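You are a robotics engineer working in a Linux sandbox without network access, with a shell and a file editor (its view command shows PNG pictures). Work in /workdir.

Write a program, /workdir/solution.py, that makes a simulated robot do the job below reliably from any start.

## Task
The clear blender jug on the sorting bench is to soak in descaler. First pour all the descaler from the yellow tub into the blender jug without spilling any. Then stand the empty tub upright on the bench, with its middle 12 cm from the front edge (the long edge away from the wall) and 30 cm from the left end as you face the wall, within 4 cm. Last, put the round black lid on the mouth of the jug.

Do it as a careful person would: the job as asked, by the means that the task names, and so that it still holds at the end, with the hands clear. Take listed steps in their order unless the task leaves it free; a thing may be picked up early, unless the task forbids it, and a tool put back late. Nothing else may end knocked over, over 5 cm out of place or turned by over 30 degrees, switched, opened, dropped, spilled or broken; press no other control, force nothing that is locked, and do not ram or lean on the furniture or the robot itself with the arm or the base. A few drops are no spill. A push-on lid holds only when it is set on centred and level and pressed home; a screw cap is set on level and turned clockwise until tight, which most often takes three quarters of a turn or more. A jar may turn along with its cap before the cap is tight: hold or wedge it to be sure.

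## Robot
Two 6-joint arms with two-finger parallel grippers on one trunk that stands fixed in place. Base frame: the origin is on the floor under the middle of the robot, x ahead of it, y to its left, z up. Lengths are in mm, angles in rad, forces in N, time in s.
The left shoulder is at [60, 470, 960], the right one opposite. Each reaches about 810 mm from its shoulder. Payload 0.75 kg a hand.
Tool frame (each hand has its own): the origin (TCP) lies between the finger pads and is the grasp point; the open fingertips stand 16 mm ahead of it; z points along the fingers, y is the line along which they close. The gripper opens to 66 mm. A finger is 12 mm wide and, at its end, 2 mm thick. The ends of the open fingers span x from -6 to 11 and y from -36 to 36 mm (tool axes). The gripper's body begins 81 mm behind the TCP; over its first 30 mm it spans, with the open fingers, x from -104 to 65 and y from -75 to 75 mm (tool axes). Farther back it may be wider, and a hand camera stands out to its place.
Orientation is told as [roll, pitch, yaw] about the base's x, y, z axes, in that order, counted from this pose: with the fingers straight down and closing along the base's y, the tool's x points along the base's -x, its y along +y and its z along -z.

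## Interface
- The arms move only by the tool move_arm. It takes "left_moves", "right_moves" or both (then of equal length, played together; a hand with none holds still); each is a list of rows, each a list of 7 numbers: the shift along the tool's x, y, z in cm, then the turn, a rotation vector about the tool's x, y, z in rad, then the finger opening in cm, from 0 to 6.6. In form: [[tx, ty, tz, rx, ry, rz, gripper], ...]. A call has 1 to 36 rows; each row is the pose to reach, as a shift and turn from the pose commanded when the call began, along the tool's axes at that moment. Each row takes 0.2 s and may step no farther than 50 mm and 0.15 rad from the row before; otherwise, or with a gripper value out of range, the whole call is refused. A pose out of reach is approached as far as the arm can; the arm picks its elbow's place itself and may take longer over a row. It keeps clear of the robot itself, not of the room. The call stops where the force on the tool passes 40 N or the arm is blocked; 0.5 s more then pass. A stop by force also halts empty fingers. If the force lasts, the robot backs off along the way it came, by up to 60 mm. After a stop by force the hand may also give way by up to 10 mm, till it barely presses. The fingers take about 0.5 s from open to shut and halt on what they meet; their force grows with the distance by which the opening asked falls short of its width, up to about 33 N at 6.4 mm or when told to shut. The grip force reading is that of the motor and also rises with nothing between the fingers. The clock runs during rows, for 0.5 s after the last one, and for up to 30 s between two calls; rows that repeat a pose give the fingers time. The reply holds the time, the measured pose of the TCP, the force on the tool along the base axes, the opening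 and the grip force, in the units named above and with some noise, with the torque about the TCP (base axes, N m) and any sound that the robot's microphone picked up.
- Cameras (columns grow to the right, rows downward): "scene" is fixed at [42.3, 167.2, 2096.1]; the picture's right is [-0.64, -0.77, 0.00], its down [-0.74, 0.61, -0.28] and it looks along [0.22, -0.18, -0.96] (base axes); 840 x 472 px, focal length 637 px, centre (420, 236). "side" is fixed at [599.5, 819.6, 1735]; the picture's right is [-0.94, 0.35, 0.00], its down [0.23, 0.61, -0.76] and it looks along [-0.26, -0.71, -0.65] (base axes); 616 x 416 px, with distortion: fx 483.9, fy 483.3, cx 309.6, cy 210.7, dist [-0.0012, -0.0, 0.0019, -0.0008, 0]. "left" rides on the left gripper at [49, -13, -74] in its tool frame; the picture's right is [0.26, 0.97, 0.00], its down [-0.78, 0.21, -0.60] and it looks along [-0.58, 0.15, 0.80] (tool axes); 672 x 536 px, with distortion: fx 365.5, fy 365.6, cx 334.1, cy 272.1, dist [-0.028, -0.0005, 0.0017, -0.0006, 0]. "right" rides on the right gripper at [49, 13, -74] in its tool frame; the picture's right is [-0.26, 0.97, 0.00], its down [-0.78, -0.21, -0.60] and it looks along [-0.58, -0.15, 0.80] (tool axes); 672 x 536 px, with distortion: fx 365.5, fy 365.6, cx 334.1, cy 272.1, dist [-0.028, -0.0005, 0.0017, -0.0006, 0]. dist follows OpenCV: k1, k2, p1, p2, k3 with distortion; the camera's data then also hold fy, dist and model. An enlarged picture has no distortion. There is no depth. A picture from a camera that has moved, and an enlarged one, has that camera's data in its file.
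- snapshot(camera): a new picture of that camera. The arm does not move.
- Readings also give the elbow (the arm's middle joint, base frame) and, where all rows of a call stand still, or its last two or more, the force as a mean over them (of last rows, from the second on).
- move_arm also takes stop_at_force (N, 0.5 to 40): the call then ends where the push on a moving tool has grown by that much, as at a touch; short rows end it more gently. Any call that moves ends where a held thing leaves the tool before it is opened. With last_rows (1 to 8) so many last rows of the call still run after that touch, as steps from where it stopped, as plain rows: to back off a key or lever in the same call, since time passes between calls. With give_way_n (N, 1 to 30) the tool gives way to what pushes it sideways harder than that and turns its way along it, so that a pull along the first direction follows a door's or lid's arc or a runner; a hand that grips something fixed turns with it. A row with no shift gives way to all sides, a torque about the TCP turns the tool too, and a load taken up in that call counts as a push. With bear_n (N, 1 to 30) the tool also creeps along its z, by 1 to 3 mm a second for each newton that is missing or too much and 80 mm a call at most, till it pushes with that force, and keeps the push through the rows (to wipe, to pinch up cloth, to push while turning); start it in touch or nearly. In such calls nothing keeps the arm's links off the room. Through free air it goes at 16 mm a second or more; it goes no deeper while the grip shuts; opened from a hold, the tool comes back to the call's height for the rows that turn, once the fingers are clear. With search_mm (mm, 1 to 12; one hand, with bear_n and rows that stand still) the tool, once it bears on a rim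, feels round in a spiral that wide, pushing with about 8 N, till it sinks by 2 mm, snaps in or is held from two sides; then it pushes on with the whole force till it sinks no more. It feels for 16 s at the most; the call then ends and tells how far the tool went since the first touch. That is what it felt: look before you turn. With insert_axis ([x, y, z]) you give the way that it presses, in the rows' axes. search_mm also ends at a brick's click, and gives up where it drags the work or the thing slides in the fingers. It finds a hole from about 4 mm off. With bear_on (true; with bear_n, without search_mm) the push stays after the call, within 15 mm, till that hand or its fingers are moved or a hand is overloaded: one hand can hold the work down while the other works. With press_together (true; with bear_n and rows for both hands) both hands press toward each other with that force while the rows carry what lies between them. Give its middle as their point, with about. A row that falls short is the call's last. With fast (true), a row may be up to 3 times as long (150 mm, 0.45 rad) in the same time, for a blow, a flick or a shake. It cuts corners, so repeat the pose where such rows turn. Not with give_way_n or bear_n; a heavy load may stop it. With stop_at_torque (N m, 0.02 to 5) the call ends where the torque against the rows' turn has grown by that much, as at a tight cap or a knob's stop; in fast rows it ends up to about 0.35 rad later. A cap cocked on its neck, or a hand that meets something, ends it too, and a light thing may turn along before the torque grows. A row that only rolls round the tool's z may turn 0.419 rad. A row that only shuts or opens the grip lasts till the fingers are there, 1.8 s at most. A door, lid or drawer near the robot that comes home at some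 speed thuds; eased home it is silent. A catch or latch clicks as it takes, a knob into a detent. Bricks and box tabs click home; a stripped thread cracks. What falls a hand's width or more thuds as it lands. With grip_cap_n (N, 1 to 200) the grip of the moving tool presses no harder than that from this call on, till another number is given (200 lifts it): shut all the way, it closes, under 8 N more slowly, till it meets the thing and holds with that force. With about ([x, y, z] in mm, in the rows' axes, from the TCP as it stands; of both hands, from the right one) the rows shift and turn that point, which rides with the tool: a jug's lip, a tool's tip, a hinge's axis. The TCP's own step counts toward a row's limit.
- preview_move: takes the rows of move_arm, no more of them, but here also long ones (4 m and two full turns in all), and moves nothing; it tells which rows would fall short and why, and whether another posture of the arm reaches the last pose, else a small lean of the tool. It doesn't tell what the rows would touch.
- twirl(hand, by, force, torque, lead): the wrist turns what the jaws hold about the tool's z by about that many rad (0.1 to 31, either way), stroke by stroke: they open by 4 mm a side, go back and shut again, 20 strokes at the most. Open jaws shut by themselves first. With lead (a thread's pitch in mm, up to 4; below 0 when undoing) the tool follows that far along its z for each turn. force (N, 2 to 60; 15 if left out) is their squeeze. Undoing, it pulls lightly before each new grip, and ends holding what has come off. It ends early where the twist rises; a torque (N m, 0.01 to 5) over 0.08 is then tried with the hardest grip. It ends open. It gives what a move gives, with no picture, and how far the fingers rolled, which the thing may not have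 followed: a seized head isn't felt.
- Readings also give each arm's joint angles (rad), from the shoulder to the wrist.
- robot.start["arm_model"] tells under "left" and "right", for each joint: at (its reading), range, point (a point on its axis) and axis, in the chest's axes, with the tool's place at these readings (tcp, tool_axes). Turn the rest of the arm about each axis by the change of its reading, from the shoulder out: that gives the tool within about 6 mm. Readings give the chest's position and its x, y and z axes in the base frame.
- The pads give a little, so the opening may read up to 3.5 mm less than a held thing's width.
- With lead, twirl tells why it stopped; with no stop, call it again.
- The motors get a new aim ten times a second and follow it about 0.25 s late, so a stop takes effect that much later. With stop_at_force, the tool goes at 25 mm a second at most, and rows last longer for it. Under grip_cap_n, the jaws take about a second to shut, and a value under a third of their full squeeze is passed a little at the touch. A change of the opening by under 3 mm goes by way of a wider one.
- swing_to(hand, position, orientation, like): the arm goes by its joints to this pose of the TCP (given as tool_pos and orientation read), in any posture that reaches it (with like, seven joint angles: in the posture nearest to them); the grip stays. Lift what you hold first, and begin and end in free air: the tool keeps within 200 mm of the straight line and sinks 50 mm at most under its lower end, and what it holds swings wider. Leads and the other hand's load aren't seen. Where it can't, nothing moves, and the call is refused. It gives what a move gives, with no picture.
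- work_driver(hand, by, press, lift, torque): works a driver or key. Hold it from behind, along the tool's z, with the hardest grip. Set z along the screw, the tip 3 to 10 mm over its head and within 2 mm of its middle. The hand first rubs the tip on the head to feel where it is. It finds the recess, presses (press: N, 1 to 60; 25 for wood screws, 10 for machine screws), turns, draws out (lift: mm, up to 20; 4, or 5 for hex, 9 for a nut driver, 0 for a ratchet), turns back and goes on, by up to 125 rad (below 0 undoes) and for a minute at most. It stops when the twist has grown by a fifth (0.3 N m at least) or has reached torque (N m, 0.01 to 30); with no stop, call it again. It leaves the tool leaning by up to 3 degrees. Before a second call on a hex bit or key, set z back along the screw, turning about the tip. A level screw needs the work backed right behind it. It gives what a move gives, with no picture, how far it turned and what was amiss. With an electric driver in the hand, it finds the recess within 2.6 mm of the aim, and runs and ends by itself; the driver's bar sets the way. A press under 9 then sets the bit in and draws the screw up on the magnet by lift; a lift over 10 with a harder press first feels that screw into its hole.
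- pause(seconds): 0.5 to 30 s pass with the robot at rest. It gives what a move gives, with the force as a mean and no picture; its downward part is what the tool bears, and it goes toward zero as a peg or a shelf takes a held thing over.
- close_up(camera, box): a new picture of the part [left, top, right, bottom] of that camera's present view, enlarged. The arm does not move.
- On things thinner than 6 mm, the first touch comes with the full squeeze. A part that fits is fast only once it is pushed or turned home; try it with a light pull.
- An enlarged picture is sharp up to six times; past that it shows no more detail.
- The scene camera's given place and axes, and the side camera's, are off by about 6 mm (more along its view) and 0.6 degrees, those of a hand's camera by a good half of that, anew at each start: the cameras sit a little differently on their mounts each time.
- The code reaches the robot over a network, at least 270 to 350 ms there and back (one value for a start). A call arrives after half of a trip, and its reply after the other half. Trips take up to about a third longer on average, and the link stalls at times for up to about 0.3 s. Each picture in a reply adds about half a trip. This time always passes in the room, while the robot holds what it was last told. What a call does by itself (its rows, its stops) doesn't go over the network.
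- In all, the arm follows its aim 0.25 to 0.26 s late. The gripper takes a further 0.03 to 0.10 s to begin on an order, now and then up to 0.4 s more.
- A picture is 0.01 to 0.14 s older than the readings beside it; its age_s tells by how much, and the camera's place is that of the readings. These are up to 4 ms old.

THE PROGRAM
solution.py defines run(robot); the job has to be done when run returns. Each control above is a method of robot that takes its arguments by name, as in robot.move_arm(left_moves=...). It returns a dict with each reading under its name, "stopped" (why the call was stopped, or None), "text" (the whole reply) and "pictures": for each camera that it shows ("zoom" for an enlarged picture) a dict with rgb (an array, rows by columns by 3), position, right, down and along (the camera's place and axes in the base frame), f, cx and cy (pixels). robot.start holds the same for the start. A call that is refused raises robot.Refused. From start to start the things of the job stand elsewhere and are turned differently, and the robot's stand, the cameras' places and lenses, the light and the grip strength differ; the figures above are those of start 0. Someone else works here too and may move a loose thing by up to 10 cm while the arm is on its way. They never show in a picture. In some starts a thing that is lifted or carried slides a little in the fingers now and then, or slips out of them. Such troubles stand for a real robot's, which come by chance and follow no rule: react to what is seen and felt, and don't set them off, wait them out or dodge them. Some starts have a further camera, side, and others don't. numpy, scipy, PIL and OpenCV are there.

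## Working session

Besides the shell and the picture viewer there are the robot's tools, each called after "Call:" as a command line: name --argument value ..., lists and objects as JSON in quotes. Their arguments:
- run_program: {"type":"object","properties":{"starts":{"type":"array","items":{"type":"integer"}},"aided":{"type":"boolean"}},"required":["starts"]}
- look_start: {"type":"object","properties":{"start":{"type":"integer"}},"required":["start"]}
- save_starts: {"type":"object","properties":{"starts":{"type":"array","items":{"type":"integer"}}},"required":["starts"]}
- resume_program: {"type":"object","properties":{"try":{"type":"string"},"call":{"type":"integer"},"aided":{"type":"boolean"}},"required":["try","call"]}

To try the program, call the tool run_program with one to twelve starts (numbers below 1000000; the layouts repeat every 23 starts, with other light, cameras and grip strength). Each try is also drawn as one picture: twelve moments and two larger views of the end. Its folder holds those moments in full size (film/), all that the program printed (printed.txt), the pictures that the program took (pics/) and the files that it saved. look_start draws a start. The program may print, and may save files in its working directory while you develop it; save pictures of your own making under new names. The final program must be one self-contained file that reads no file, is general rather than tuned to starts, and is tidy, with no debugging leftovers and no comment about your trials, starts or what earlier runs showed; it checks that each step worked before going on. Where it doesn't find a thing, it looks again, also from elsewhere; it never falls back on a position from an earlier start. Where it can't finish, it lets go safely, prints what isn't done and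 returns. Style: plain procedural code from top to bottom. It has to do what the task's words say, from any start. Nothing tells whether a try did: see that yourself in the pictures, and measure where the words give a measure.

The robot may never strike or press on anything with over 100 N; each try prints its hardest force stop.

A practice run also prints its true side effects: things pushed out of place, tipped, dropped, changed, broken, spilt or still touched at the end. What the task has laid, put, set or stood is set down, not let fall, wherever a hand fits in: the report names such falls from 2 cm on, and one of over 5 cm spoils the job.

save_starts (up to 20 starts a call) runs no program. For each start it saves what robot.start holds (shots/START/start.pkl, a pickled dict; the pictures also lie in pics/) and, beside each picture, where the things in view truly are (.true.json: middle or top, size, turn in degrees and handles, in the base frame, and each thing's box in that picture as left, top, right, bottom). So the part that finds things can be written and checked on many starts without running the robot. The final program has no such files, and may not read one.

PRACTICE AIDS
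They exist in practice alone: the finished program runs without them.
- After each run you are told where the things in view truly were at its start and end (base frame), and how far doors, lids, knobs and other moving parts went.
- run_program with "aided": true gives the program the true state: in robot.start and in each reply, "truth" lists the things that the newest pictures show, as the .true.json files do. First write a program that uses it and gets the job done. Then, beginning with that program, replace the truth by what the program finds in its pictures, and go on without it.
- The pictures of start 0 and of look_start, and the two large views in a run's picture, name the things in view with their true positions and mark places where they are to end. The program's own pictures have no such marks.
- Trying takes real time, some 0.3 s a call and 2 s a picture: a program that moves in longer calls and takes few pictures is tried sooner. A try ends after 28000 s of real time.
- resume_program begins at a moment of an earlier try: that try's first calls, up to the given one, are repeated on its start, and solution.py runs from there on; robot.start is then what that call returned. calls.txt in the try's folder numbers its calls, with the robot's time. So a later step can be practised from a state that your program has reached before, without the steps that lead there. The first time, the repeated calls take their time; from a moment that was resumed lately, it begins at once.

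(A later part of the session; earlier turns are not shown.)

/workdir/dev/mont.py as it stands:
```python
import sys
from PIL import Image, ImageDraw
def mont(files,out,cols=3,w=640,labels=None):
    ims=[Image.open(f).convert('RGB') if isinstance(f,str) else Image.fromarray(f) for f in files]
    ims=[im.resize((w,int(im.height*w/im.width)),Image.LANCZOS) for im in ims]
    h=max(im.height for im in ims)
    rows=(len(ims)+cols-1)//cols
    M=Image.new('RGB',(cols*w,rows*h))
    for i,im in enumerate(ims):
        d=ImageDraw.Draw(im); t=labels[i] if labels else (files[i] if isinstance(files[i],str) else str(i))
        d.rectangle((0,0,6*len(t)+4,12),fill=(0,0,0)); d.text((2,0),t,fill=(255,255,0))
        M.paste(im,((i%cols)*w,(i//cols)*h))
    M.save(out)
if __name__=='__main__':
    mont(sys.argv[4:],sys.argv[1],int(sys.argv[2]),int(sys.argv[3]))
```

```bash
cd /workdir; grep -v '^   #' runs/016_start6/log.txt | cut -c1-185 | head -130
```

```text
 fit #0 fingers hand q 0.95 n 105 d [-2.1 -2.4  1. ] [-0.1 -0.   0.3] at [ -2.1  -2.4 104. ] tilt 0.1 
 fit #0 fingers hand q 1.00 n 116 d [ 8.2 -0.  -4.9] [ 0.2  0.  -0.3] at [ 8.2 -0.  98.1] tilt 0.2 
== pour_descaler #0
== go_home #0
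 fit #2 tub scene q 1.00 n 178 d [-3.1  2.   0. ] [0.  0.  0.7] at [ 377.  -104.3  900. ] tilt 0.0 TRUE [ 389. -109.  900.] yaw 105.0 tilt 0
 fit #3 cone scene q 0.98 n 55 d [-3.2 -2.8  0. ] [ 0. -0.  0.] at [362.8  63.2 963. ] tilt 0.0 TRUE [376.   58.1 963. ] yaw 178.0 tilt 0
 fit #3 rim scene q 0.97 n 106 d [2.1 0.1 0. ] [-0. -0. -0.] at [364.9  63.4 963. ] tilt 0.0 TRUE [376.   58.1 963. ] yaw 178.0 tilt 0
 fit #4 lid scene q 0.95 n 232 d [4.4 1.1 0. ] [-0. -0.  0.] at [670.4 -88.9 879.5] tilt 0.0 TRUE [681. -94. 879.] yaw -27.0 tilt 0
survey bench [ 512. -164.  860.] yaw 0 
survey scale [ 386. -338.  860.] yaw 0 
survey tub [ 377.  -104.3  860. ] yaw 105 TRUE [ 389. -109.  900.] yaw 105.0 tilt 0
survey jug [364.9  63.4 860. ] yaw 174 TRUE [376.   58.1 963. ] yaw 178.0 tilt 0
survey lid [670.4 -88.9 860. ] yaw 0 TRUE [681. -94. 879.] yaw -27.0 tilt 0
choose tub 62 None
choose tub 8 (0.69, 'right', array([ 0. , 48.6, 68. ]), 'lean 0', 'dn', array([ 352., -104.,  890.]))
== pick_up #4
== travel #4
 fit #7 tub hand q 1.00 n 112 d [11.2 -6.8 -0.3] [-0.2  0.3  0.2] at [ 388.2 -111.1  899.7] tilt 0.3 TRUE [ 389. -109.  900.] yaw 105.0 tilt 0
sight tub [ 388.7 -110.7  899.7] TRUE [ 389. -109.  900.] yaw 105.0 tilt 0 bias [-0.3  0.1  0.2]
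== travel #7
 fit #12 tub hand q 1.00 n 85 d [ 0.1 -0.2 -0.9] [ 0.  -0.  -0.1] at [ 388.8 -110.9  898.8] tilt 0.0 TRUE [ 389. -109.  900.] yaw 105.0 tilt 0
sight tub [ 388.8 -110.8  898.8] TRUE [ 389. -109.  900.] yaw 105.0 tilt 0 bias [-0.3  0.1  0.1]
 fit #15 tub hand q 1.00 n 80 d [ 0.4 -0.1  0.4] [-0. -0.  0.] at [ 389.2 -110.9  899.2] tilt 0.0 TRUE [ 389. -109.  900.] yaw 105.0 tilt 0
sight tub [ 389.2 -110.9  899.2] TRUE [ 389. -109.  900.] yaw 105.0 tilt 0 bias [-0.3  0.1  0.1]
 fit #17 tub hand q 1.00 n 94 d [ 0.2 -0.1  0.2] [-0. -0. -0.] at [ 389.4 -111.   899.4] tilt 0.0 TRUE [ 389. -109.  900.] yaw 105.0 tilt 0
sight tub [ 389.3 -111.   899.4] TRUE [ 389. -109.  900.] yaw 105.0 tilt 0 bias [-0.2  0.1  0.1]
 fit #20 tub hand q 1.00 n 33 d [ 0.1 -0.9 -0.2] [ 0.   0.  -0.1] at [ 0.4 48.3 26.5] tilt 179.9 TRUE [ 388. -109.  900.] yaw 105.0 tilt 0
check_hold True: held tub [ 388.4 -111.1  899.6] tilt 0.0 TRUE [ 388. -109.  900.] yaw 105.0 tilt 0 bias [-0.2  0.1  0.1] shift [0. 0. 0.]
 fit #23 tub hand q 1.00 n 34 d [-0.   0.1  0.5] [-0. -0. -0.] at [ 0.3 48.4 27. ] tilt 179.9 TRUE [ 388. -110.  922.] yaw 105.0 tilt 1
check_hold True: held tub [ 388.3 -111.6  921.4] tilt 1.1 TRUE [ 388. -110.  922.] yaw 105.0 tilt 1 bias [-0.2  0.1  0.1] shift [0. 0. 0.]
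 fit #24 tub scene q 1.00 n 52 d [-12.1   7.   -0.3] [0.6 0.5 0. ] at [ 376.2 -104.6  921.1] tilt 1.3 TRUE [ 388. -110.  923.] yaw 105.0 tilt 1
align_scene True: held tub [ 388.3 -111.6  921.4] tilt 1.1 TRUE [ 388. -110.  923.] yaw 105.0 tilt 1 bias [-0.2  0.1  0.1] shift [12.1 -7.   0. ]
== put_down #24
PRINT Trouble: there is no room to set the tub down.
== clear_away #24
== put_down #24
== carry #24
 fit #27 tub hand q 1.00 n 34 d [-0.   0.   0.2] [-0. -0.  0.] at [ 0.3 48.5 27.1] tilt 179.9 TRUE [ 367. -108.  937.] yaw 90.0 tilt 1
check_hold True: held tub [ 367.8 -110.2  936.6] tilt 0.9 TRUE [ 367. -108.  937.] yaw 90.0 tilt 1 bias [-0.2  0.1  0.1] shift [12.1 -7.   0. ]
== lower #30
lowered True: held tub [ 365.2 -110.3  899.1] tilt 0.7 TRUE [ 364. -109.  900.] yaw 89.0 tilt 0 bias [-0.2  0.1  0.1] shift [12.1 -7.   0. ]
== let_go #41
== go_home #46
== travel #46
== pour_descaler #48
== go_home #48
 fit #50 tub scene q 1.00 n 168 d [-2.4  1.9 -0. ] [ 0.   0.  -2.5] at [ 364.5 -111.   900. ] tilt 0.0 TRUE [ 365. -109.  900.] yaw 90.0 tilt 0
 fit #51 cone scene q 0.98 n 56 d [-3.2 -2.6  0. ] [ 0. -0.  0.] at [375.   56.4 963. ] tilt 0.0 TRUE [376.   58.1 963. ] yaw 178.0 tilt 0
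 fit #51 rim scene q 0.97 n 108 d [2.2 0.  0. ] [-0. -0. -0.] at [377.1  56.4 963. ] tilt 0.0 TRUE [376.   58.1 963. ] yaw 178.0 tilt 0
 fit #52 lid scene q 0.95 n 233 d [4.4 1.  0. ] [-0. -0.  0.] at [682.5 -95.9 879.5] tilt 0.0 TRUE [681. -94. 879.] yaw -27.0 tilt 0
survey bench [ 524.1 -171.   860. ] yaw 0 
survey scale [ 398.1 -345.   860. ] yaw 0 
survey tub [ 364.5 -111.   860. ] yaw 90 TRUE [ 365. -109.  900.] yaw 90.0 tilt 0
survey jug [377.1  56.4 860. ] yaw 174 TRUE [376.   58.1 963. ] yaw 178.0 tilt 0
survey lid [682.5 -95.9 860. ] yaw 0 TRUE [681. -94. 879.] yaw -27.0 tilt 0
choose tub 62 (0.27, 'right', array([ 2. , 48.6, 68. ]), 'lean 49', 'dn', array([ 305.3,  130.5, 1104.2]))
choose tub 8 (0.57, 'right', array([ 0. , 48.6, 68. ]), 'lean 35', 'dn', array([ 364.1, -111. ,  890. ]))
== pick_up #52
== travel #52
 fit #55 tub scene q 1.00 n 128 d [-0.   0.2 -0. ] [ 0.  0. -0.] at [ 364.5 -110.8  900. ] tilt 0.0 TRUE [ 365. -109.  900.] yaw 90.0 tilt 0
 fit #56 tub hand q 0.87 n 106 d [-1.6  0.3 -1. ] [-0.4  0.4  0.3] at [ 362.9 -110.7  899. ] tilt 0.6 TRUE [ 365. -109.  900.] yaw 90.0 tilt 0
sight tub [ 364.8 -109.5  899.7] TRUE [ 365. -109.  900.] yaw 90.0 tilt 0 bias [ 0.5 -0.4  0.2]
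== travel #56
 fit #61 tub hand q 0.94 n 89 d [ 0.4  1.5 -0.1] [ 0.2 -0.1  0. ] at [ 365.2 -108.   899.6] tilt 0.2 TRUE [ 365. -109.  900.] yaw 90.0 tilt 0
sight tub [ 365.  -108.3  899.4] TRUE [ 365. -109.  900.] yaw 90.0 tilt 0 bias [ 0.4 -0.2  0.2]
 fit #63 tub hand q 1.00 n 73 d [1.  0.2 0.3] [ 0.  -0.1 -0. ] at [ 366.  -108.1  899.7] tilt 0.1 TRUE [ 365. -109.  900.] yaw 90.0 tilt 0
sight tub [ 366.  -108.1  899.7] TRUE [ 365. -109.  900.] yaw 90.0 tilt 0 bias [ 0.4 -0.2  0.2]
 fit #65 tub hand q 1.00 n 83 d [-0.2  0.2 -0.3] [ 0.  -0.1 -0. ] at [ 365.8 -107.9  899.4] tilt 0.1 TRUE [ 365. -109.  900.] yaw 90.0 tilt 0
sight tub [ 365.8 -107.9  899.4] TRUE [ 365. -109.  900.] yaw 90.0 tilt 0 bias [ 0.3 -0.2  0.3]
 fit #68 tub hand q 1.00 n 34 d [-0.1 -1.4 -0.3] [ 0.1 -0.1  0.1] at [ 17.1 -49.3  22.8] tilt 144.8 TRUE [ 366. -109.  900.] yaw 89.0 tilt 0
check_hold True: held tub [ 367.2 -107.9  899.7] tilt 0.1 TRUE [ 366. -109.  900.] yaw 89.0 tilt 0 bias [ 0.3 -0.2  0.3] shift [12.5 -5.7  0. ]
 fit #71 tub hand q 1.00 n 34 d [0.4 0.3 0.4] [-0.  -0.1 -0. ] at [ 17.4 -49.   23.2] tilt 144.9 TRUE [ 365. -108.  928.] yaw 90.0 tilt 1
check_hold True: held tub [ 365.8 -108.3  927.8] tilt 0.3 TRUE [ 365. -108.  928.] yaw 90.0 tilt 1 bias [ 0.3 -0.2  0.3] shift [12.5 -5.7  0. ]
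 fit #72 tub scene q 1.00 n 72 d [ 0.2 -0.2 -0.7] [0.9 0.3 0.4] at [ 366.  -108.5  927.1] tilt 1.2 TRUE [ 365. -108.  929.] yaw 90.0 tilt 1
align_scene True: held tub [ 365.8 -108.3  927.8] tilt 0.3 TRUE [ 365. -108.  929.] yaw 90.0 tilt 1 bias [ 0.3 -0.2  0.3] shift [12.3 -5.5  0. ]
== put_down #72
== carry #72
 fit #76 tub hand q 1.00 n 34 d [-0.1  0.1  0.2] [-0.   0.1 -0. ] at [ 17.4 -48.8  23.4] tilt 144.8 TRUE [ 362. -105.  931.] yaw 11.0 tilt 2
check_hold True: held tub [ 364.5 -108.6  930.4] tilt 0.4 TRUE [ 362. -105.  931.] yaw 11.0 tilt 2 bias [ 0.3 -0.2  0.3] shift [12.3 -5.5  0. ]
== lower #78
lowered True: held tub [ 365.7 -107.5  898.9] tilt 0.3 TRUE [ 362. -105.  900.] yaw 11.0 tilt 0 bias [ 0.3 -0.2  0.3] shift [12.3 -5.5  0. ]
== let_go #88
== go_home #94
== travel #94
 fit #98 tub scene q 1.00 n 182 d [-3.   1.6  0. ] [ 0.   0.  -0.8] at [ 362.3 -105.7  900. ] tilt 0.0 TRUE [ 362. -105.  900.] yaw 11.0 tilt 0
 fit #99 cone scene q 0.98 n 56 d [-3.2 -2.6  0. ] [ 0. -0.  0.] at [375.1  57.9 963. ] tilt 0.0 TRUE [376.   58.1 963. ] yaw 178.0 tilt 0
 fit #99 rim scene q 0.94 n 107 d [2.1 0.1 0. ] [-0. -0. -0.] at [377.2  58.  963. ] tilt 0.0 TRUE [376.   58.1 963. ] yaw 178.0 tilt 0
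 fit #100 lid scene q 0.94 n 234 d [4.3 1.  0. ] [-0. -0.  0.] at [682.6 -94.5 879.5] tilt 0.0 TRUE [681. -94. 879.] yaw -27.0 tilt 0
survey bench [ 524.3 -169.5  860. ] yaw 0 
survey scale [ 398.3 -343.5  860. ] yaw 0 
survey tub [ 362.3 -105.7  860. ] yaw 11 TRUE [ 362. -105.  900.] yaw 11.0 tilt 0
survey jug [377.2  58.  860. ] yaw -177 TRUE [376.   58.1 963. ] yaw 178.0 tilt 0
survey lid [682.6 -94.5 860. ] yaw 0 TRUE [681. -94. 879.] yaw -27.0 tilt 0
choose tub 62 (0.38, 'right', array([ 8. , 48.6, 68. ]), 'lean 55', 'up', array([ 305.4,  132.1, 1104.2]))
== pick_up #100
== travel #100
 fit #104 tub scene q 1.00 n 175 d [-0.   0.1 -0. ] [ 0.  0. -0.] at [ 362.3 -105.6  900. ] tilt 0.0 TRUE [ 362. -105.  900.] yaw 11.0 tilt 0
 fit #105 tub hand q 0.97 n 96 d [ 5.5 -1.7  0.1] [ 0.   0.7 -0.3] at [ 367.7 -107.4  900.1] tilt 0.7 TRUE [ 362. -105.  900.] yaw 11.0 tilt 0
sight tub [ 369.  -106.9  901.6] TRUE [ 362. -105.  900.] yaw 11.0 tilt 0 bias [ 0.1  0.7 -0.3]
== travel #105
 fit #109 tub hand q 1.00 n 129 d [-2.6 -0.5 -0.9] [-0.1 -0.4  0.1] at [ 366.3 -107.3  900.7] tilt 0.4 TRUE [ 362. -105.  900.] yaw 11.0 tilt 0
sight tub [ 365.8 -107.3  900.3] TRUE [ 362. -105.  900.] yaw 11.0 tilt 0 bias [ 0.1  0.3 -0.1]
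 fit #111 tub hand q 1.00 n 114 d [-0.7 -0.2  0.5] [-0.1  0.  -0.1] at [ 365.1 -107.5  900.8] tilt 0.1 TRUE [ 362. -105.  900.] yaw 11.0 tilt 0
sight tub [ 365.2 -107.4  900.7] TRUE [ 362. -105.  900.] yaw 11.0 tilt 0 bias [ 0.3  0.3 -0.1]
 fit #113 tub hand q 1.00 n 96 d [-0.1 -0.1 -0.1] [-0.  0. -0.] at [ 365.  -107.5  900.6] tilt 0.0 TRUE [ 362. -105.  900.] yaw 11.0 tilt 0
sight tub [ 365.1 -107.5  900.6] TRUE [ 362. -105.  900.] yaw 11.0 tilt 0 bias [ 0.3  0.3 -0.1]
 fit #116 tub hand q 1.00 n 39 d [ 0.2 -1.4 -0.2] [-0.  0. -0.] at [-27.2  48.3   7.4] tilt 125.1 TRUE [ 363. -104.  900.] yaw 11.0 tilt 0
check_hold True: held tub [ 364.7 -106.1  900.9] tilt 0.0 TRUE [ 363. -104.  900.] yaw 11.0 tilt 0 bias [ 0.3  0.3 -0.1] shift [19.  -6.8  0. ]
 fit #119 tub hand q 0.97 n 36 d [-0.   0.2  0.8] [ 0.   0.5 -0. ] at [-27.2  48.5   8.2] tilt 125.6 TRUE [ 364. -102.  930.] yaw 11.0 tilt 1
check_hold True: held tub [ 366.4 -105.7  931.1] tilt 0.6 TRUE [ 364. -102.  930.] yaw 11.0 tilt 1 bias [ 0.3  0.3 -0.1] shift [19.  -6.8  0. ]
 fit #120 tub scene q 1.00 n 98 d [4.4 1.1 0.7] [1.6 0.3 0.3] at [ 370.8 -104.6  931.8] tilt 1.8 TRUE [ 364. -102.  930.] yaw 11.0 tilt 1
align_scene True: held tub [ 366.4 -105.7  931.1] tilt 0.6 TRUE [ 364. -102.  930.] yaw 11.0 tilt 1 bias [ 0.3  0.3 -0.1] shift [14.5 -7.9  0. ]
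== aim_tub #120
pour rating 0.40
== carry #120
 fit #126 tub hand q 1.00 n 38 d [-0.1 -0.1 -0.2] [ 0.   0.1 -0. ] at [-27.3  48.4   8. ] tilt 125.6 TRUE [ 231.  167. 1155.] yaw 94.0 tilt 16
check_hold True: held tub [ 232.8  163.9 1157.1] tilt 15.2 TRUE [ 231.  167. 1155.] yaw 94.0 tilt 16 bias [ 0.3  0.3 -0.1] shift [14.5 -7.9  0. ]
 fit #127 tub scene q 1.00 n 95 d [ 1.1  0.8 -0.1] [ 0.2  0.3 -0.4] at [ 234.   164.6 1157. ] tilt 15.6 TRUE [ 231.  167. 1155.] yaw 93.0 tilt 16
align_scene True: held tub [ 232.8  163.9 1157.1] tilt 15.2 TRUE [ 231.  167. 1155.] yaw 93.0 tilt 16 bias [ 0.3  0.3 -0.1] shift [13.4 -8.7  0. ]
== jug_has_stayed #127
 fit #128 cone scene q 0.98 n 59 d [-2.1 -0.1  0. ] [ 0. -0.  0.] at [376.2  54.7 963. ] tilt 0.0 TRUE [376.   58.1 963. ] yaw 178.0 tilt 0
 fit #128 rim scene q 0.95 n 110 d [ 2.2 -0.1  0. ] [-0. -0. -0.] at [378.4  54.7 963. ] tilt 0.0 TRUE [376.   58.1 963. ] yaw 178.0 tilt 0
== tip #131
 fit #133 tub hand q 1.00 n 38 d [-0.4  0.4  1.2] [ 0.   0.6 -0. ] at [-27.7  48.7   9.3] tilt 126.3 TRUE [ 324.  115. 1159.] yaw 89.0 tilt 35
check_hold True: held tub [ 325.8  114.3 1160.2] tilt 35.3 TRUE [ 324.  115. 1159.] yaw 89.0 tilt 35 bias [ 0.3  0.3 -0.1] shift [13.4 -8.7  0. ]
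 fit #134 tub scene q 0.77 n 127 d [ 1.8 -3.6  0.2] [-0.6 -0.4 -0.3] at [ 327.6  110.6 1160.4] tilt 34.6 TRUE [ 324.  115. 1159.] yaw 89.0 tilt 35
align_scene True: held tub [ 325.8  114.3 1160.2] tilt 35.3 TRUE [ 324.  115. 1159.] yaw 89.0 tilt 35 bias [ 0.3  0.3 -0.1] shift [11.6 -5.   0. ]
== jug_has_stayed #134
== empty_tub #135
== tip #135
```

```bash
cd /workdir && grep -v '^   #' runs/016_start6/log.txt | cut -c1-165 | tail -n +131 | grep -v '^== \(travel\|go_home\)\|^survey \(bench\|scale\)'
```

```text
 fit #140 tub hand q 0.95 n 38 d [-0.2 -0.2 -1. ] [-0.  -0.6  0. ] at [-27.9  48.5   8.3] tilt 125.6 TRUE [ 368.   80. 1166.] yaw 38.0 tilt 103
check_hold True: held tub [ 370.    78.  1169.5] tilt 103.9 TRUE [ 368.   80. 1166.] yaw 38.0 tilt 103 bias [ 0.3  0.3 -0.1] shift [11.6 -5.   0. ]
== tip #140
 fit #142 tub hand q 0.84 n 37 d [ 0.4 -0.2 -0.5] [-0.  -0.1  0. ] at [-27.5  48.3   7.8] tilt 125.6 TRUE [ 301.  136. 1142.] yaw 91.0 tilt 27
check_hold True: held tub [ 304.7  126.1 1146.9] tilt 16.2 TRUE [ 301.  136. 1142.] yaw 91.0 tilt 27 bias [ 0.3  0.3 -0.1] shift [11.6 -5.   0. ]
liquid False
== stand_tub #143
== put_down #143
== carry #143
 fit #154 tub hand q 0.94 n 39 d [ 1.1 -0.   0.4] [ 0.   0.6 -0. ] at [-26.3  48.3   8.3] tilt 126.1 TRUE [385. -97. 924.] yaw 40.0 tilt 13
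check_hold True: held tub [ 384.1 -103.1  930.1] tilt 1.2 TRUE [385. -97. 924.] yaw 40.0 tilt 13 bias [ 0.3  0.3 -0.1] shift [11.6 -5.   0. ]
== lower #157
lowered True: held tub [ 388.4 -102.6  901.6] tilt 1.5 TRUE [ 385. -101.  900.] yaw 40.0 tilt 0 bias [ 0.3  0.3 -0.1] shift [11.6 -5.   0. ]
== let_go #170
 fit #180 tub scene q 1.00 n 186 d [-3.1  0.8  0. ] [0.  0.  0.5] at [ 384.2 -101.3  900. ] tilt 0.0 TRUE [ 385. -101.  900.] yaw 40.0 tilt 0
survey tub [ 384.2 -101.3  860. ] yaw 40 TRUE [ 385. -101.  900.] yaw 40.0 tilt 0
survey jug [376.6  58.3 860. ] yaw -177 TRUE [378.8  59.5 963. ] yaw 172.0 tilt 0
survey lid [681.9 -94.  860. ] yaw 0 TRUE [681. -94. 879.] yaw -27.0 tilt 0
== cover_jug #180
 fit #182 cone scene q 0.96 n 56 d [-4.  -1.6  0. ] [ 0. -0.  0.] at [377.6  59.3 963. ] tilt 0.0 TRUE [378.8  59.5 963. ] yaw 172.0 tilt 0
 fit #182 rim scene q 0.95 n 106 d [ 1.5 -0.1  0. ] [-0. -0. -0.] at [379.2  59.2 963. ] tilt 0.0 TRUE [378.8  59.5 963. ] yaw 172.0 tilt 0
 fit #183 lid scene q 0.95 n 234 d [4.3 1.  0. ] [-0. -0.  0.] at [681.9 -94.  879.5] tilt 0.0 TRUE [681. -94. 879.] yaw -27.0 tilt 0
survey tub [ 384.2 -101.3  860. ] yaw 40 TRUE [ 385. -101.  900.] yaw 40.0 tilt 0
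survey jug [379.2  59.2 860. ] yaw 168 TRUE [378.8  59.5 963. ] yaw 172.0 tilt 0
survey lid [681.9 -94.  860. ] yaw 0 TRUE [681. -94. 879.] yaw -27.0 tilt 0
choose lid 29 (0.6, 'right', array([-7.4, -0. , 46.5]), 'lean 60', 'dn', array([ 379.2,   59.2, 1083. ]))
== pick_up #183
 fit #186 lid scene q 0.88 n 194 d [ 0.1  0.  -0. ] [-0. -0.  0.] at [682.  -94.  879.5] tilt 0.0 TRUE [681. -94. 879.] yaw -27.0 tilt 0
 fit #187 lid hand q 0.78 n 151 d [ 3.4 -4.4 -5.8] [-0.1 -2.5 -0. ] at [685.3 -98.4 873.7] tilt 2.5 TRUE [681. -94. 879.] yaw -27.0 tilt 0
sight lid [680.1 -98.2 866.9] TRUE [681. -94. 879.] yaw -27.0 tilt 0 bias [-0.4  2.4  0.4]
 fit #192 lid hand q 0.52 n 182 d [2.2 0.6 8.6] [-0.4  0.5 -0. ] at [682.3 -97.6 875.5] tilt 0.6 TRUE [681. -94. 879.] yaw -27.0 tilt 0
sight lid [682.7 -97.2 876. ] TRUE [681. -94. 879.] yaw -27.0 tilt 0 bias [-0.5  1.9  0.6]
 fit #194 lid hand q 0.51 n 200 d [-4.1  0.4  2.6] [ 0.2  0.  -0. ] at [678.7 -96.8 878.6] tilt 0.2 TRUE [681. -94. 879.] yaw -27.0 tilt 0
sight lid [678.7 -97.  878.6] TRUE [681. -94. 879.] yaw -27.0 tilt 0 bias [-0.4  1.9  0.5]
 fit #196 lid hand q 0.47 n 205 d [0.  0.4 0.5] [ 0.1 -0.1 -0. ] at [678.7 -96.5 879.2] tilt 0.1 TRUE [681. -94. 879.] yaw -27.0 tilt 0
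sight lid [678.7 -96.6 879.1] TRUE [681. -94. 879.] yaw -27.0 tilt 0 bias [-0.4  2.   0.4]
 fit #199 lid hand q 0.58 n 164 d [-0.1  2.9 -0.2] [ 0.5 -1.7 -0.4] at [20.   3.1 19.1] tilt 121.6 TRUE [685. -93. 880.] yaw -35.0 tilt 0
check_hold True: held lid [678.1 -93.8 879.3] tilt 1.8 TRUE [685. -93. 880.] yaw -35.0 tilt 0 bias [-0.4  2.   0.4] shift [ 9.7 -9.2  0. ]
 fit #202 lid hand q 0.49 n 188 d [ 2.8 -0.2  1.1] [-0.   0.5  0. ] at [22.8  2.9 20.1] tilt 121.1 TRUE [685. -94. 904.] yaw -35.0 tilt 1
check_hold True: held lid [677.2 -95.3 900. ] tilt 1.1 TRUE [685. -94. 904.] yaw -35.0 tilt 1 bias [-0.4  2.   0.4] shift [ 9.7 -9.2  0. ]
 fit #203 lid scene q 0.98 n 97 d [ 9.4 -2.7  0.4] [-0.5  0.1  0. ] at [686.6 -97.9 900.4] tilt 1.6 TRUE [685. -94. 905.] yaw -35.0 tilt 1
align_scene True: held lid [677.2 -95.3 900. ] tilt 1.1 TRUE [685. -94. 905.] yaw -35.0 tilt 1 bias [-0.4  2.   0.4] shift [ 0.3 -6.6  0. ]
== aim_lid #203
== carry #203
 fit #207 lid hand q 0.75 n 177 d [-1.5  0.3 -1.8] [-0.  -1.2  0.1] at [21.3  3.3 18.4] tilt 122.3 TRUE [ 257.  124. 1128.] yaw -15.0 tilt 2
check_hold True: held lid [ 250.5  118.5 1127. ] tilt 3.3 TRUE [ 257.  124. 1128.] yaw -15.0 tilt 2 bias [-0.4  2.   0.4] shift [ 0.3 -6.6  0. ]
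== jug_has_stayed #207
 fit #208 cone scene q 0.91 n 57 d [-1.5  0.2  0. ] [ 0. -0.  0.] at [366.4  57.9 963. ] tilt 0.0 TRUE [378.8  59.5 963. ] yaw 172.0 tilt 0
 fit #208 rim scene q 1.00 n 89 d [ 1.6 -0.7  0. ] [0. 0. 0.] at [368.   57.2 963. ] tilt 0.0 TRUE [378.8  59.5 963. ] yaw 172.0 tilt 0
 fit #211 lid hand q 0.76 n 166 d [ 0.5  0.2 -1.2] [-0.  -0.3  0.1] at [21.7  3.5 17.1] tilt 122.6 TRUE [ 375.   62. 1107.] yaw -15.0 tilt 1
check_hold True: held lid [ 366.6   57.3 1105.2] tilt 0.1 TRUE [ 375.   62. 1107.] yaw -15.0 tilt 1 bias [-0.4  2.   0.4] shift [ 0.3 -6.6  0. ]
 fit #212 lid scene q 0.81 n 100 d [-1.8  3.7  0.9] [-0.5  0.9 -0. ] at [ 364.8   60.9 1106.1] tilt 1.0 TRUE [ 375.   62. 1107.] yaw -15.0 tilt 1
align_scene True: held lid [ 366.6   57.3 1105.2] tilt 0.1 TRUE [ 375.   62. 1107.] yaw -15.0 tilt 1 bias [-0.4  2.   0.4] shift [  2.1 -10.2   0. ]
 fit #214 lid scene q 0.82 n 99 d [-0.5  0.5  0.8] [-0.4  0.8 -0. ] at [ 369.    53.6 1099.2] tilt 1.0 TRUE [ 378.   59. 1099.] yaw -15.0 tilt 1
align_scene True: held lid [ 369.5   53.1 1098.5] tilt 0.1 TRUE [ 378.   59. 1099.] yaw -15.0 tilt 1 bias [-0.4  2.   0.4] shift [  2.6 -10.7   0. ]
 fit #217 lid scene q 0.84 n 98 d [0.2 0.  0.8] [-0.4  0.8 -0. ] at [ 369.5   52.4 1093.7] tilt 1.0 TRUE [ 378.   58. 1094.] yaw -15.0 tilt 1
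align_scene True: held lid [ 369.3   52.4 1092.9] tilt 0.2 TRUE [ 378.   58. 1094.] yaw -15.0 tilt 1 bias [-0.4  2.   0.4] shift [  2.4 -10.7   0. ]
== seat_lid #217
== lower #217
lowered True: held lid [ 371.4   51.6 1071.2] tilt 1.1 TRUE [ 380.   58. 1072.] yaw -14.0 tilt 0 bias [-0.4  2.   0.4] shift [  2.4 -10.7   0. ]
== let_go #231
 fit #238 lid scene q 0.87 n 237 d [ 0.8 -1.4 -0. ] [ 0.9 -0.7 -0. ] at [ 370.9   51.7 1072.5] tilt 1.1 TRUE [ 380.   57. 1072.] yaw -14.0 tilt 0
== stand_tub #238
 fit #240 tub scene q 1.00 n 185 d [-3.3  0.5  0. ] [0.  0.  0.5] at [ 375. -107.  900.] tilt 0.0 TRUE [ 385. -101.  900.] yaw 40.0 tilt 0
survey tub [ 375. -107.  860.] yaw 41 TRUE [ 385. -101.  900.] yaw 40.0 tilt 0
survey jug [370.1  53.1 860. ] yaw 168 TRUE [378.8  59.5 963. ] yaw 172.0 tilt 0
survey lid [ 371.1   51.9 1053. ] yaw -0 TRUE [ 380.   57. 1072.] yaw -14.0 tilt 0
```

View /workdir/runs/016_start6/film.png

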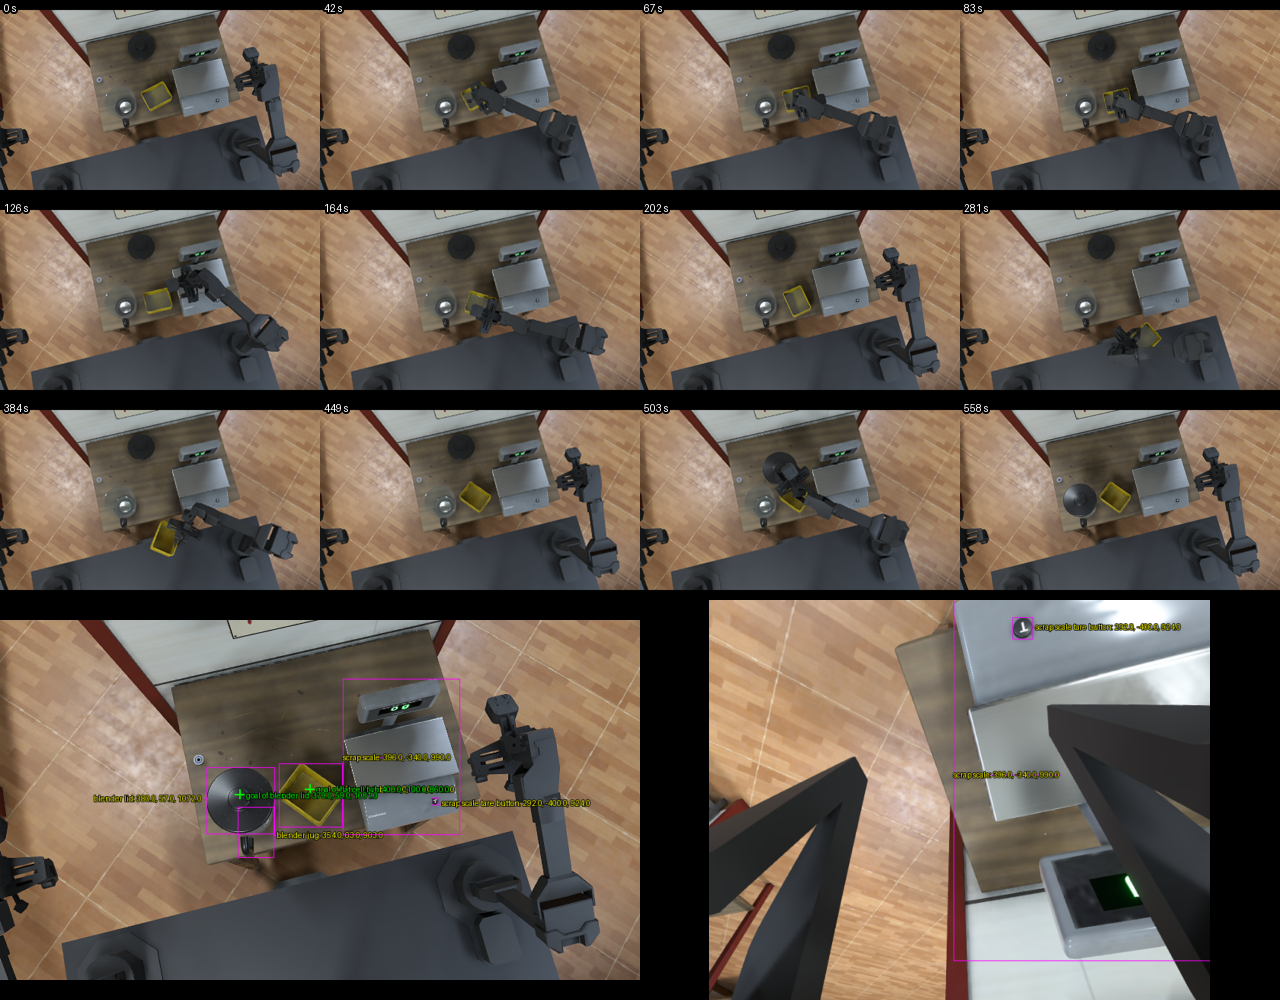

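```bash
cd /workdir && grep -n '^   #1\(2[5-9]\|3\|4\|5[0-8]\)' runs/016_start6/log.txt | grep -v '#1[0-9] ' | cut -c1-170; python3 dev/mont.py out/m1.png 3 530 runs/016_start6/fit134_tub.jpg runs/016_start6/fit133_tub.jpg runs/016_start6/fit140_tub.jpg runs/016_start6/fit142_tub.jpg runs/016_start6/liq143.jpg runs/016_start6/fit154_tub.jpg; ls runs/016_start6/film; ls runs/016_start6/pics | head -5
```

```text
201:   #125 right n30 t301.3 [ 190.   163.2 1193.4] miss [-5.1 -4.3 13.9] 1.1 F [-11.  -26.5 -17.1] w 2.7 28.1 
209:   #129 right n14 t307.2 [ 275.4  126.4 1169.8] miss [ 3.3  4.5 -9.7] 0.9 F [ 1.8  5.1 -2.4] w 2.7 27.6 
210:   #130 right n3 t308.6 [ 275.4  126.  1167.7] miss [  3.3   4.1 -11.8] 1.3 F [16.1 26.8  7.7] w 2.7 27.8 
211:   #131 right n3 t310.0 [ 272.8  120.6 1179.2] miss [ 0.7 -1.3 -0.3] 0.3 F [18.5 26.8  7.9] w 2.7 28.1 
213:   #132 right n13 t313.4 [ 294.5  103.3 1206.3] miss [-0.6  0.7 -0.1] 0.4 F [17.  23.   5.3] w 2.7 28.4 
219:   #135 right n3 t316.3 [ 294.8  102.7 1206. ] miss [ 1.3 -2.7 -1.1] 0.2 F [ -2.5  -2.6 -11.3] w 2.7 28.3 
222:   #136 right n25 t322.1 [ 324.4   78.4 1226. ] miss [-2.1  0.7  7.1] 0.9 F [11.3 14.3  0.5] w 2.7 27.7 
223:   #137 right n25 t328.0 [ 346.1   48.9 1236.5] miss [-5.9 -7.4 22.4] 2.3 F [0.4 1.4 4.8] w 2.4 28.0 
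224:   #138 right n25 t333.8 [ 380.8   33.  1204.7] miss [0.6 0.3 0.3] 0.3 F [1.9 2.3 4.2] w 2.4 27.4 
228:   #141 right n33 t346.7 [ 262.8  125.1 1184.2] miss [-7.5 -0.4  4. ] 1.4 F [ -9.9 -11.9  -6.1] w 2.4 27.6 
235:   #144 right n3 t349.6 [ 263.4  125.1 1185.5] miss [ 0.6  0.  -4.7] 0.7 F [-16.  -21.7 -14.1] w 2.4 28.1 
236:   #145 right n3 t351.0 [ 267.3  124.9 1188.5] miss [ 4.5 -0.2 -1.7] 0.9 F [-15.8 -22.8 -14.7] w 2.4 27.8 
237:   #146 right n3 t352.5 [ 267.4  126.2 1185.2] miss [ 4.6  1.1 -5. ] 0.5 F [ 8.2 13.   8.1] w 2.4 28.1 
238:   #147 right n3 t353.9 [ 264.   127.5 1182.7] miss [ 1.2  2.4 -7.5] 0.6 F [13.4 19.5  8.7] w 2.4 27.9 
239:   #148 right n3 t355.3 [ 264.3  127.8 1182.2] miss [ 1.5  2.7 -8. ] 0.7 F [15.1 24.5  8. ] w 2.4 27.8 
240:   #149 right n3 t356.8 [ 262.7  125.1 1189.2] miss [-0.1  0.  -1. ] 0.3 F [12.5 20.   6.5] w 2.4 28.4 
241:   #150 right n35 t384.4 [ 135.1 -140.2 1054.6] miss [-2.7 -1.3 15.2] 3.0 F [-0.8  2.5  3.3] w 2.4 28.1 
242:   #151 right n35 t392.3 [ 157.6 -193.9  959.5] miss [-0.2 -0.9 -2.9] 0.3 F [ -7.6 -16.   -2.7] w 2.4 27.8 
243:   #152 right n35 t400.1 [ 213.  -119.1  971.1] miss [ -0.6   1.4 -12.1] 1.7 F [ 0.4 14.8 -4.7] w 2.4 27.7 
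244:   #153 right n35 t407.9 [360.3 -60.9 957.5] miss [-1.2  3.5  0.4] 1.3 F [ 6.3 14.7 -5.2] w 2.4 28.2 
247:   #155 right n3 t410.1 [361.1 -64.4 954.2] miss [0.1 0.5 9.8] 1.5 F [ 3.1  7.8 -0.9] w 2.4 27.8 
248:   #156 right n3 t411.6 [361.4 -66.9 948.7] miss [ 0.4 -2.   4.3] 0.4 F [-2.4 -5.3  0.8] w 2.4 27.8 
249:   #157 right n3 t413.0 [360.6 -66.2 944.8] miss [-0.4 -1.3  0.4] 0.5 F [ -6.6 -10.3   2.2] w 2.4 27.7 
251:   #158 right n1 t414.0 [360.9 -65.5 944.2] miss [0.3 0.7 1.9] 0.2 F [-4.2 -6.   4.9] w 2.4 27.9 
00_0s.png
01_42s.png
02_67s.png
03_83s.png
04_126s.png
05_164s.png
06_202s.png
07_281s.png
08_384s.png
09_449s.png
10_503s.png
11_558s.png
000_left.json
000_left.png
000_right.json
000_right.png
000_scene.json
```

View /workdir/out/m1.png

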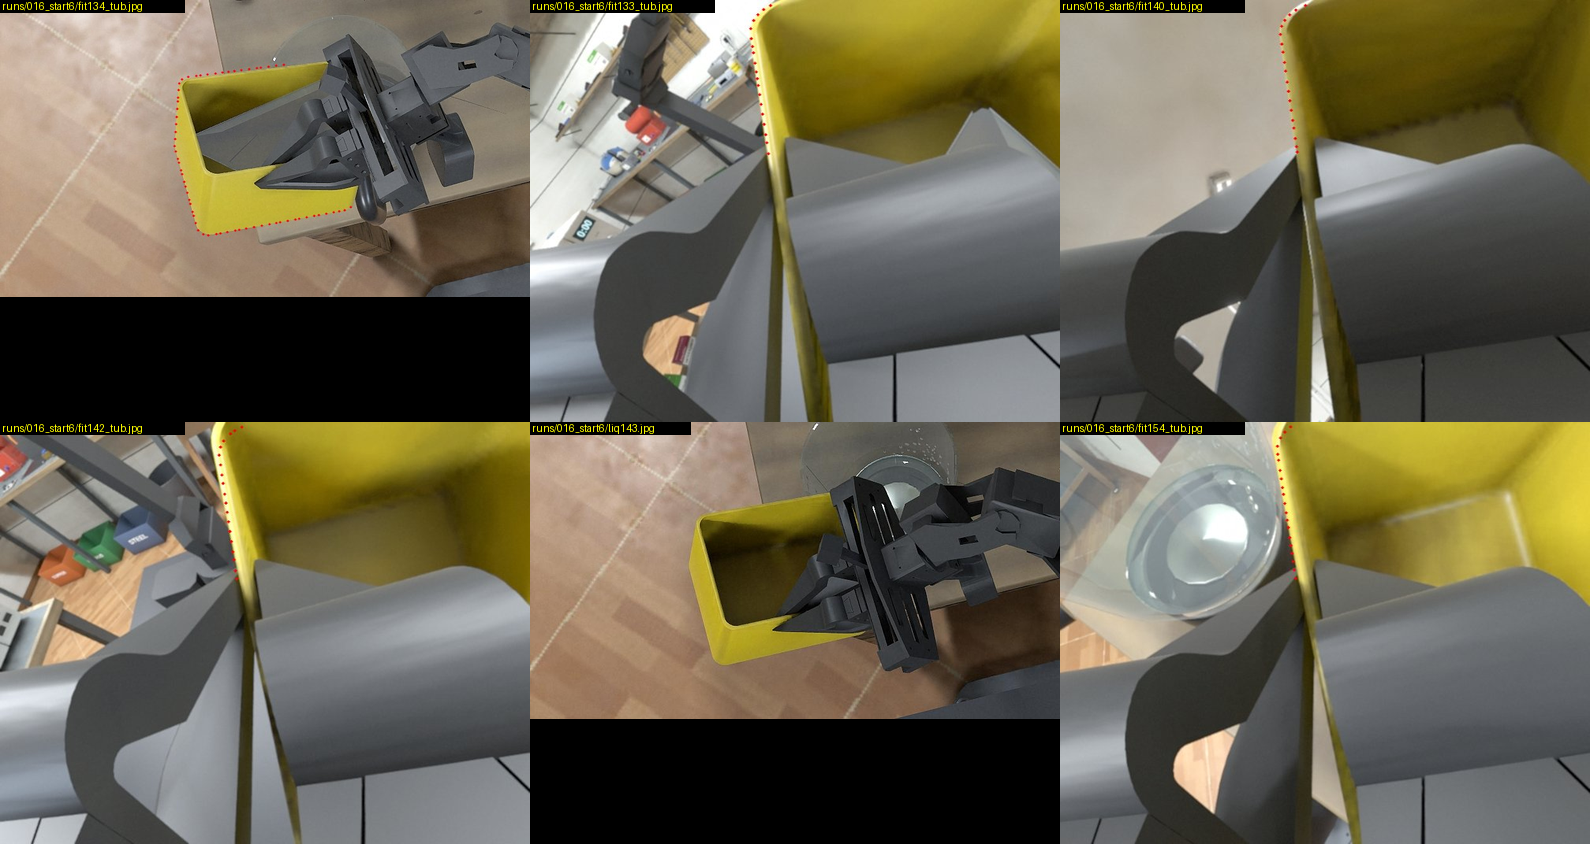

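```bash
cd /workdir && python3 dev/mont.py out/m1.png 3 600 runs/016_start6/fit187_lid.jpg runs/016_start6/fit192_lid.jpg runs/016_start6/fit194_lid.jpg runs/016_start6/fit196_lid.jpg runs/016_start6/fit202_lid.jpg runs/016_start6/fit211_lid.jpg; grep '^   #\(18[4-9]\|19\|20[0-2]\)' runs/016_start6/log.txt | grep -v '#19 ' | cut -c1-150
```

```text
   #184 right n23 t464.3 [ 519.5 -123.8  988.5] miss [-0.6 -1.3 -7.7] 1.0 F [-13.4 -12.8  -2. ] w 66.0 0.1 
   #185 right n3 t465.7 [ 521.5 -123.1  992.2] miss [ 1.4 -0.6 -4. ] 0.5 F [-11.5 -10.2  -4.3] w 66.0 0.1 
   #188 right n13 t472.8 [ 617.9 -111.   930.8] miss [  4.6  -1.  -15.5] 1.2 F [17.  14.6 -5.7] w 66.0 0.1 
   #189 right n3 t474.2 [ 612.2 -108.8  946.1] miss [-1.1  1.2 -0.2] 0.3 F [16.8 14.2 -5.3] w 66.0 0.0 
   #190 right n4 t475.8 [ 628.4 -107.   951. ] miss [-3.5 -0.3 21.1] 1.4 F [-17.3 -11.9   2.9] w 66.0 0.1 
   #191 right n4 t477.5 [ 632.  -105.8  929.6] miss [ 0.1  0.9 -0.3] 0.3 F [-14.7 -11.    4. ] w 66.0 0.0 
   #193 right n5 t480.2 [ 657.2 -101.1  919.7] miss [0.4 0.7 0.3] 0.4 F [-16.9 -13.7   2.7] w 66.0 0.1 
   #195 right n3 t482.5 [667.  -98.6 909.3] miss [ 0.1  0.4 -0.3] 0.2 F [-18.7 -15.3   3.5] w 66.0 0.0 
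   #197 right n3 t484.7 [671.7 -97.5 906.3] miss [0.3 0.4 0.1] 0.2 F [-18.7 -14.9   3. ] w 66.0 0.0 
   #198 right n4 t486.5 [672.2 -97.9 906.2] miss [ 0.5 -0.4 -0.1] 0.2 F [-6.1 -4.3  3.4] w 49.5 27.7 
   #200 right n6 t489.3 [671.  -99.1 906.7] miss [ -1.2  -1.2 -29.5] 2.1 F [-1.3 -1.  -7.1] w 49.5 28.1 
   #201 right n6 t491.3 [672.2 -98.8 929.9] miss [ 0.  -0.9 -6.3] 1.1 F [ 1.2  0.4 -8.9] w 49.5 27.5 
```

View /workdir/out/m1.png

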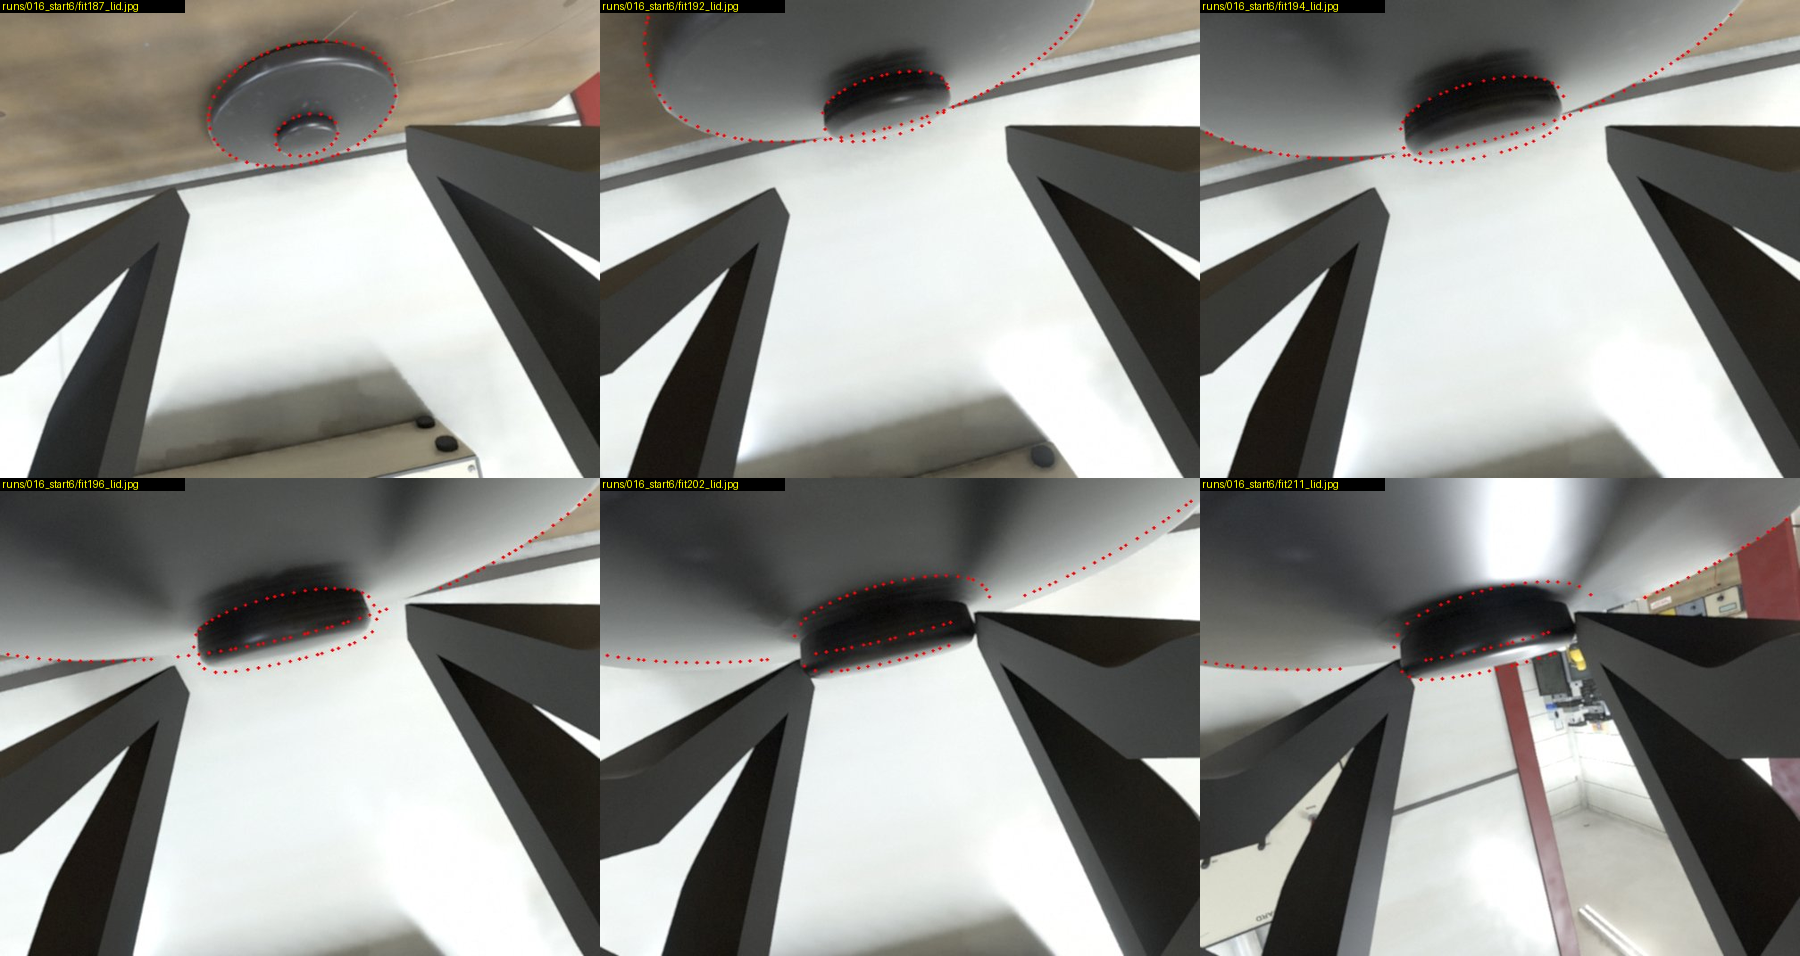

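```bash
cd /workdir && ls runs/016_start6/pics | grep right.png | tail -8 | tr '\n' ' '; ls runs/014_start1 runs/014_start1/pics | tr '\n' ' '; python3 - <<'E'
from PIL import Image
import numpy as np,glob
fs=sorted(glob.glob('/workdir/runs/016_start6/pics/*_right.png'))[-8:]
def crop(f,box,s):
    im=np.array(Image.open(f).convert('RGB')).astype(float); im=((im/255)**.55*255).astype(np.uint8)
    return Image.fromarray(im).crop(box).resize(((box[2]-box[0])*s,(box[3]-box[1])*s),Image.BICUBIC)
W=Image.new('RGB',(1760,1280))
W.paste(crop(fs[0],(230,35,450,195),4),(0,0)); W.paste(crop(fs[1],(210,30,430,190),4),(880,0))
W.paste(crop(fs[3],(205,75,425,235),4),(0,640)); W.paste(crop(fs[7],(205,85,425,245),4),(880,640)); W.save('/workdir/out/m1.png')
E
```

```text
215_right.png 221_right.png 223_right.png 225_right.png 228_right.png 231_right.png 237_right.png 241_right.png runs/014_start1: calls.txt data.pkl film film.png pics printed.txt solution.py  runs/014_start1/pics: 000_left.json 000_left.png 000_right.json 000_right.png 000_scene.json 000_scene.png 000_side.json 000_side.png 026_zoom.json 026_zoom.png 030_zoom.json 030_zoom.png 038_zoom.json 038_zoom.png 
```

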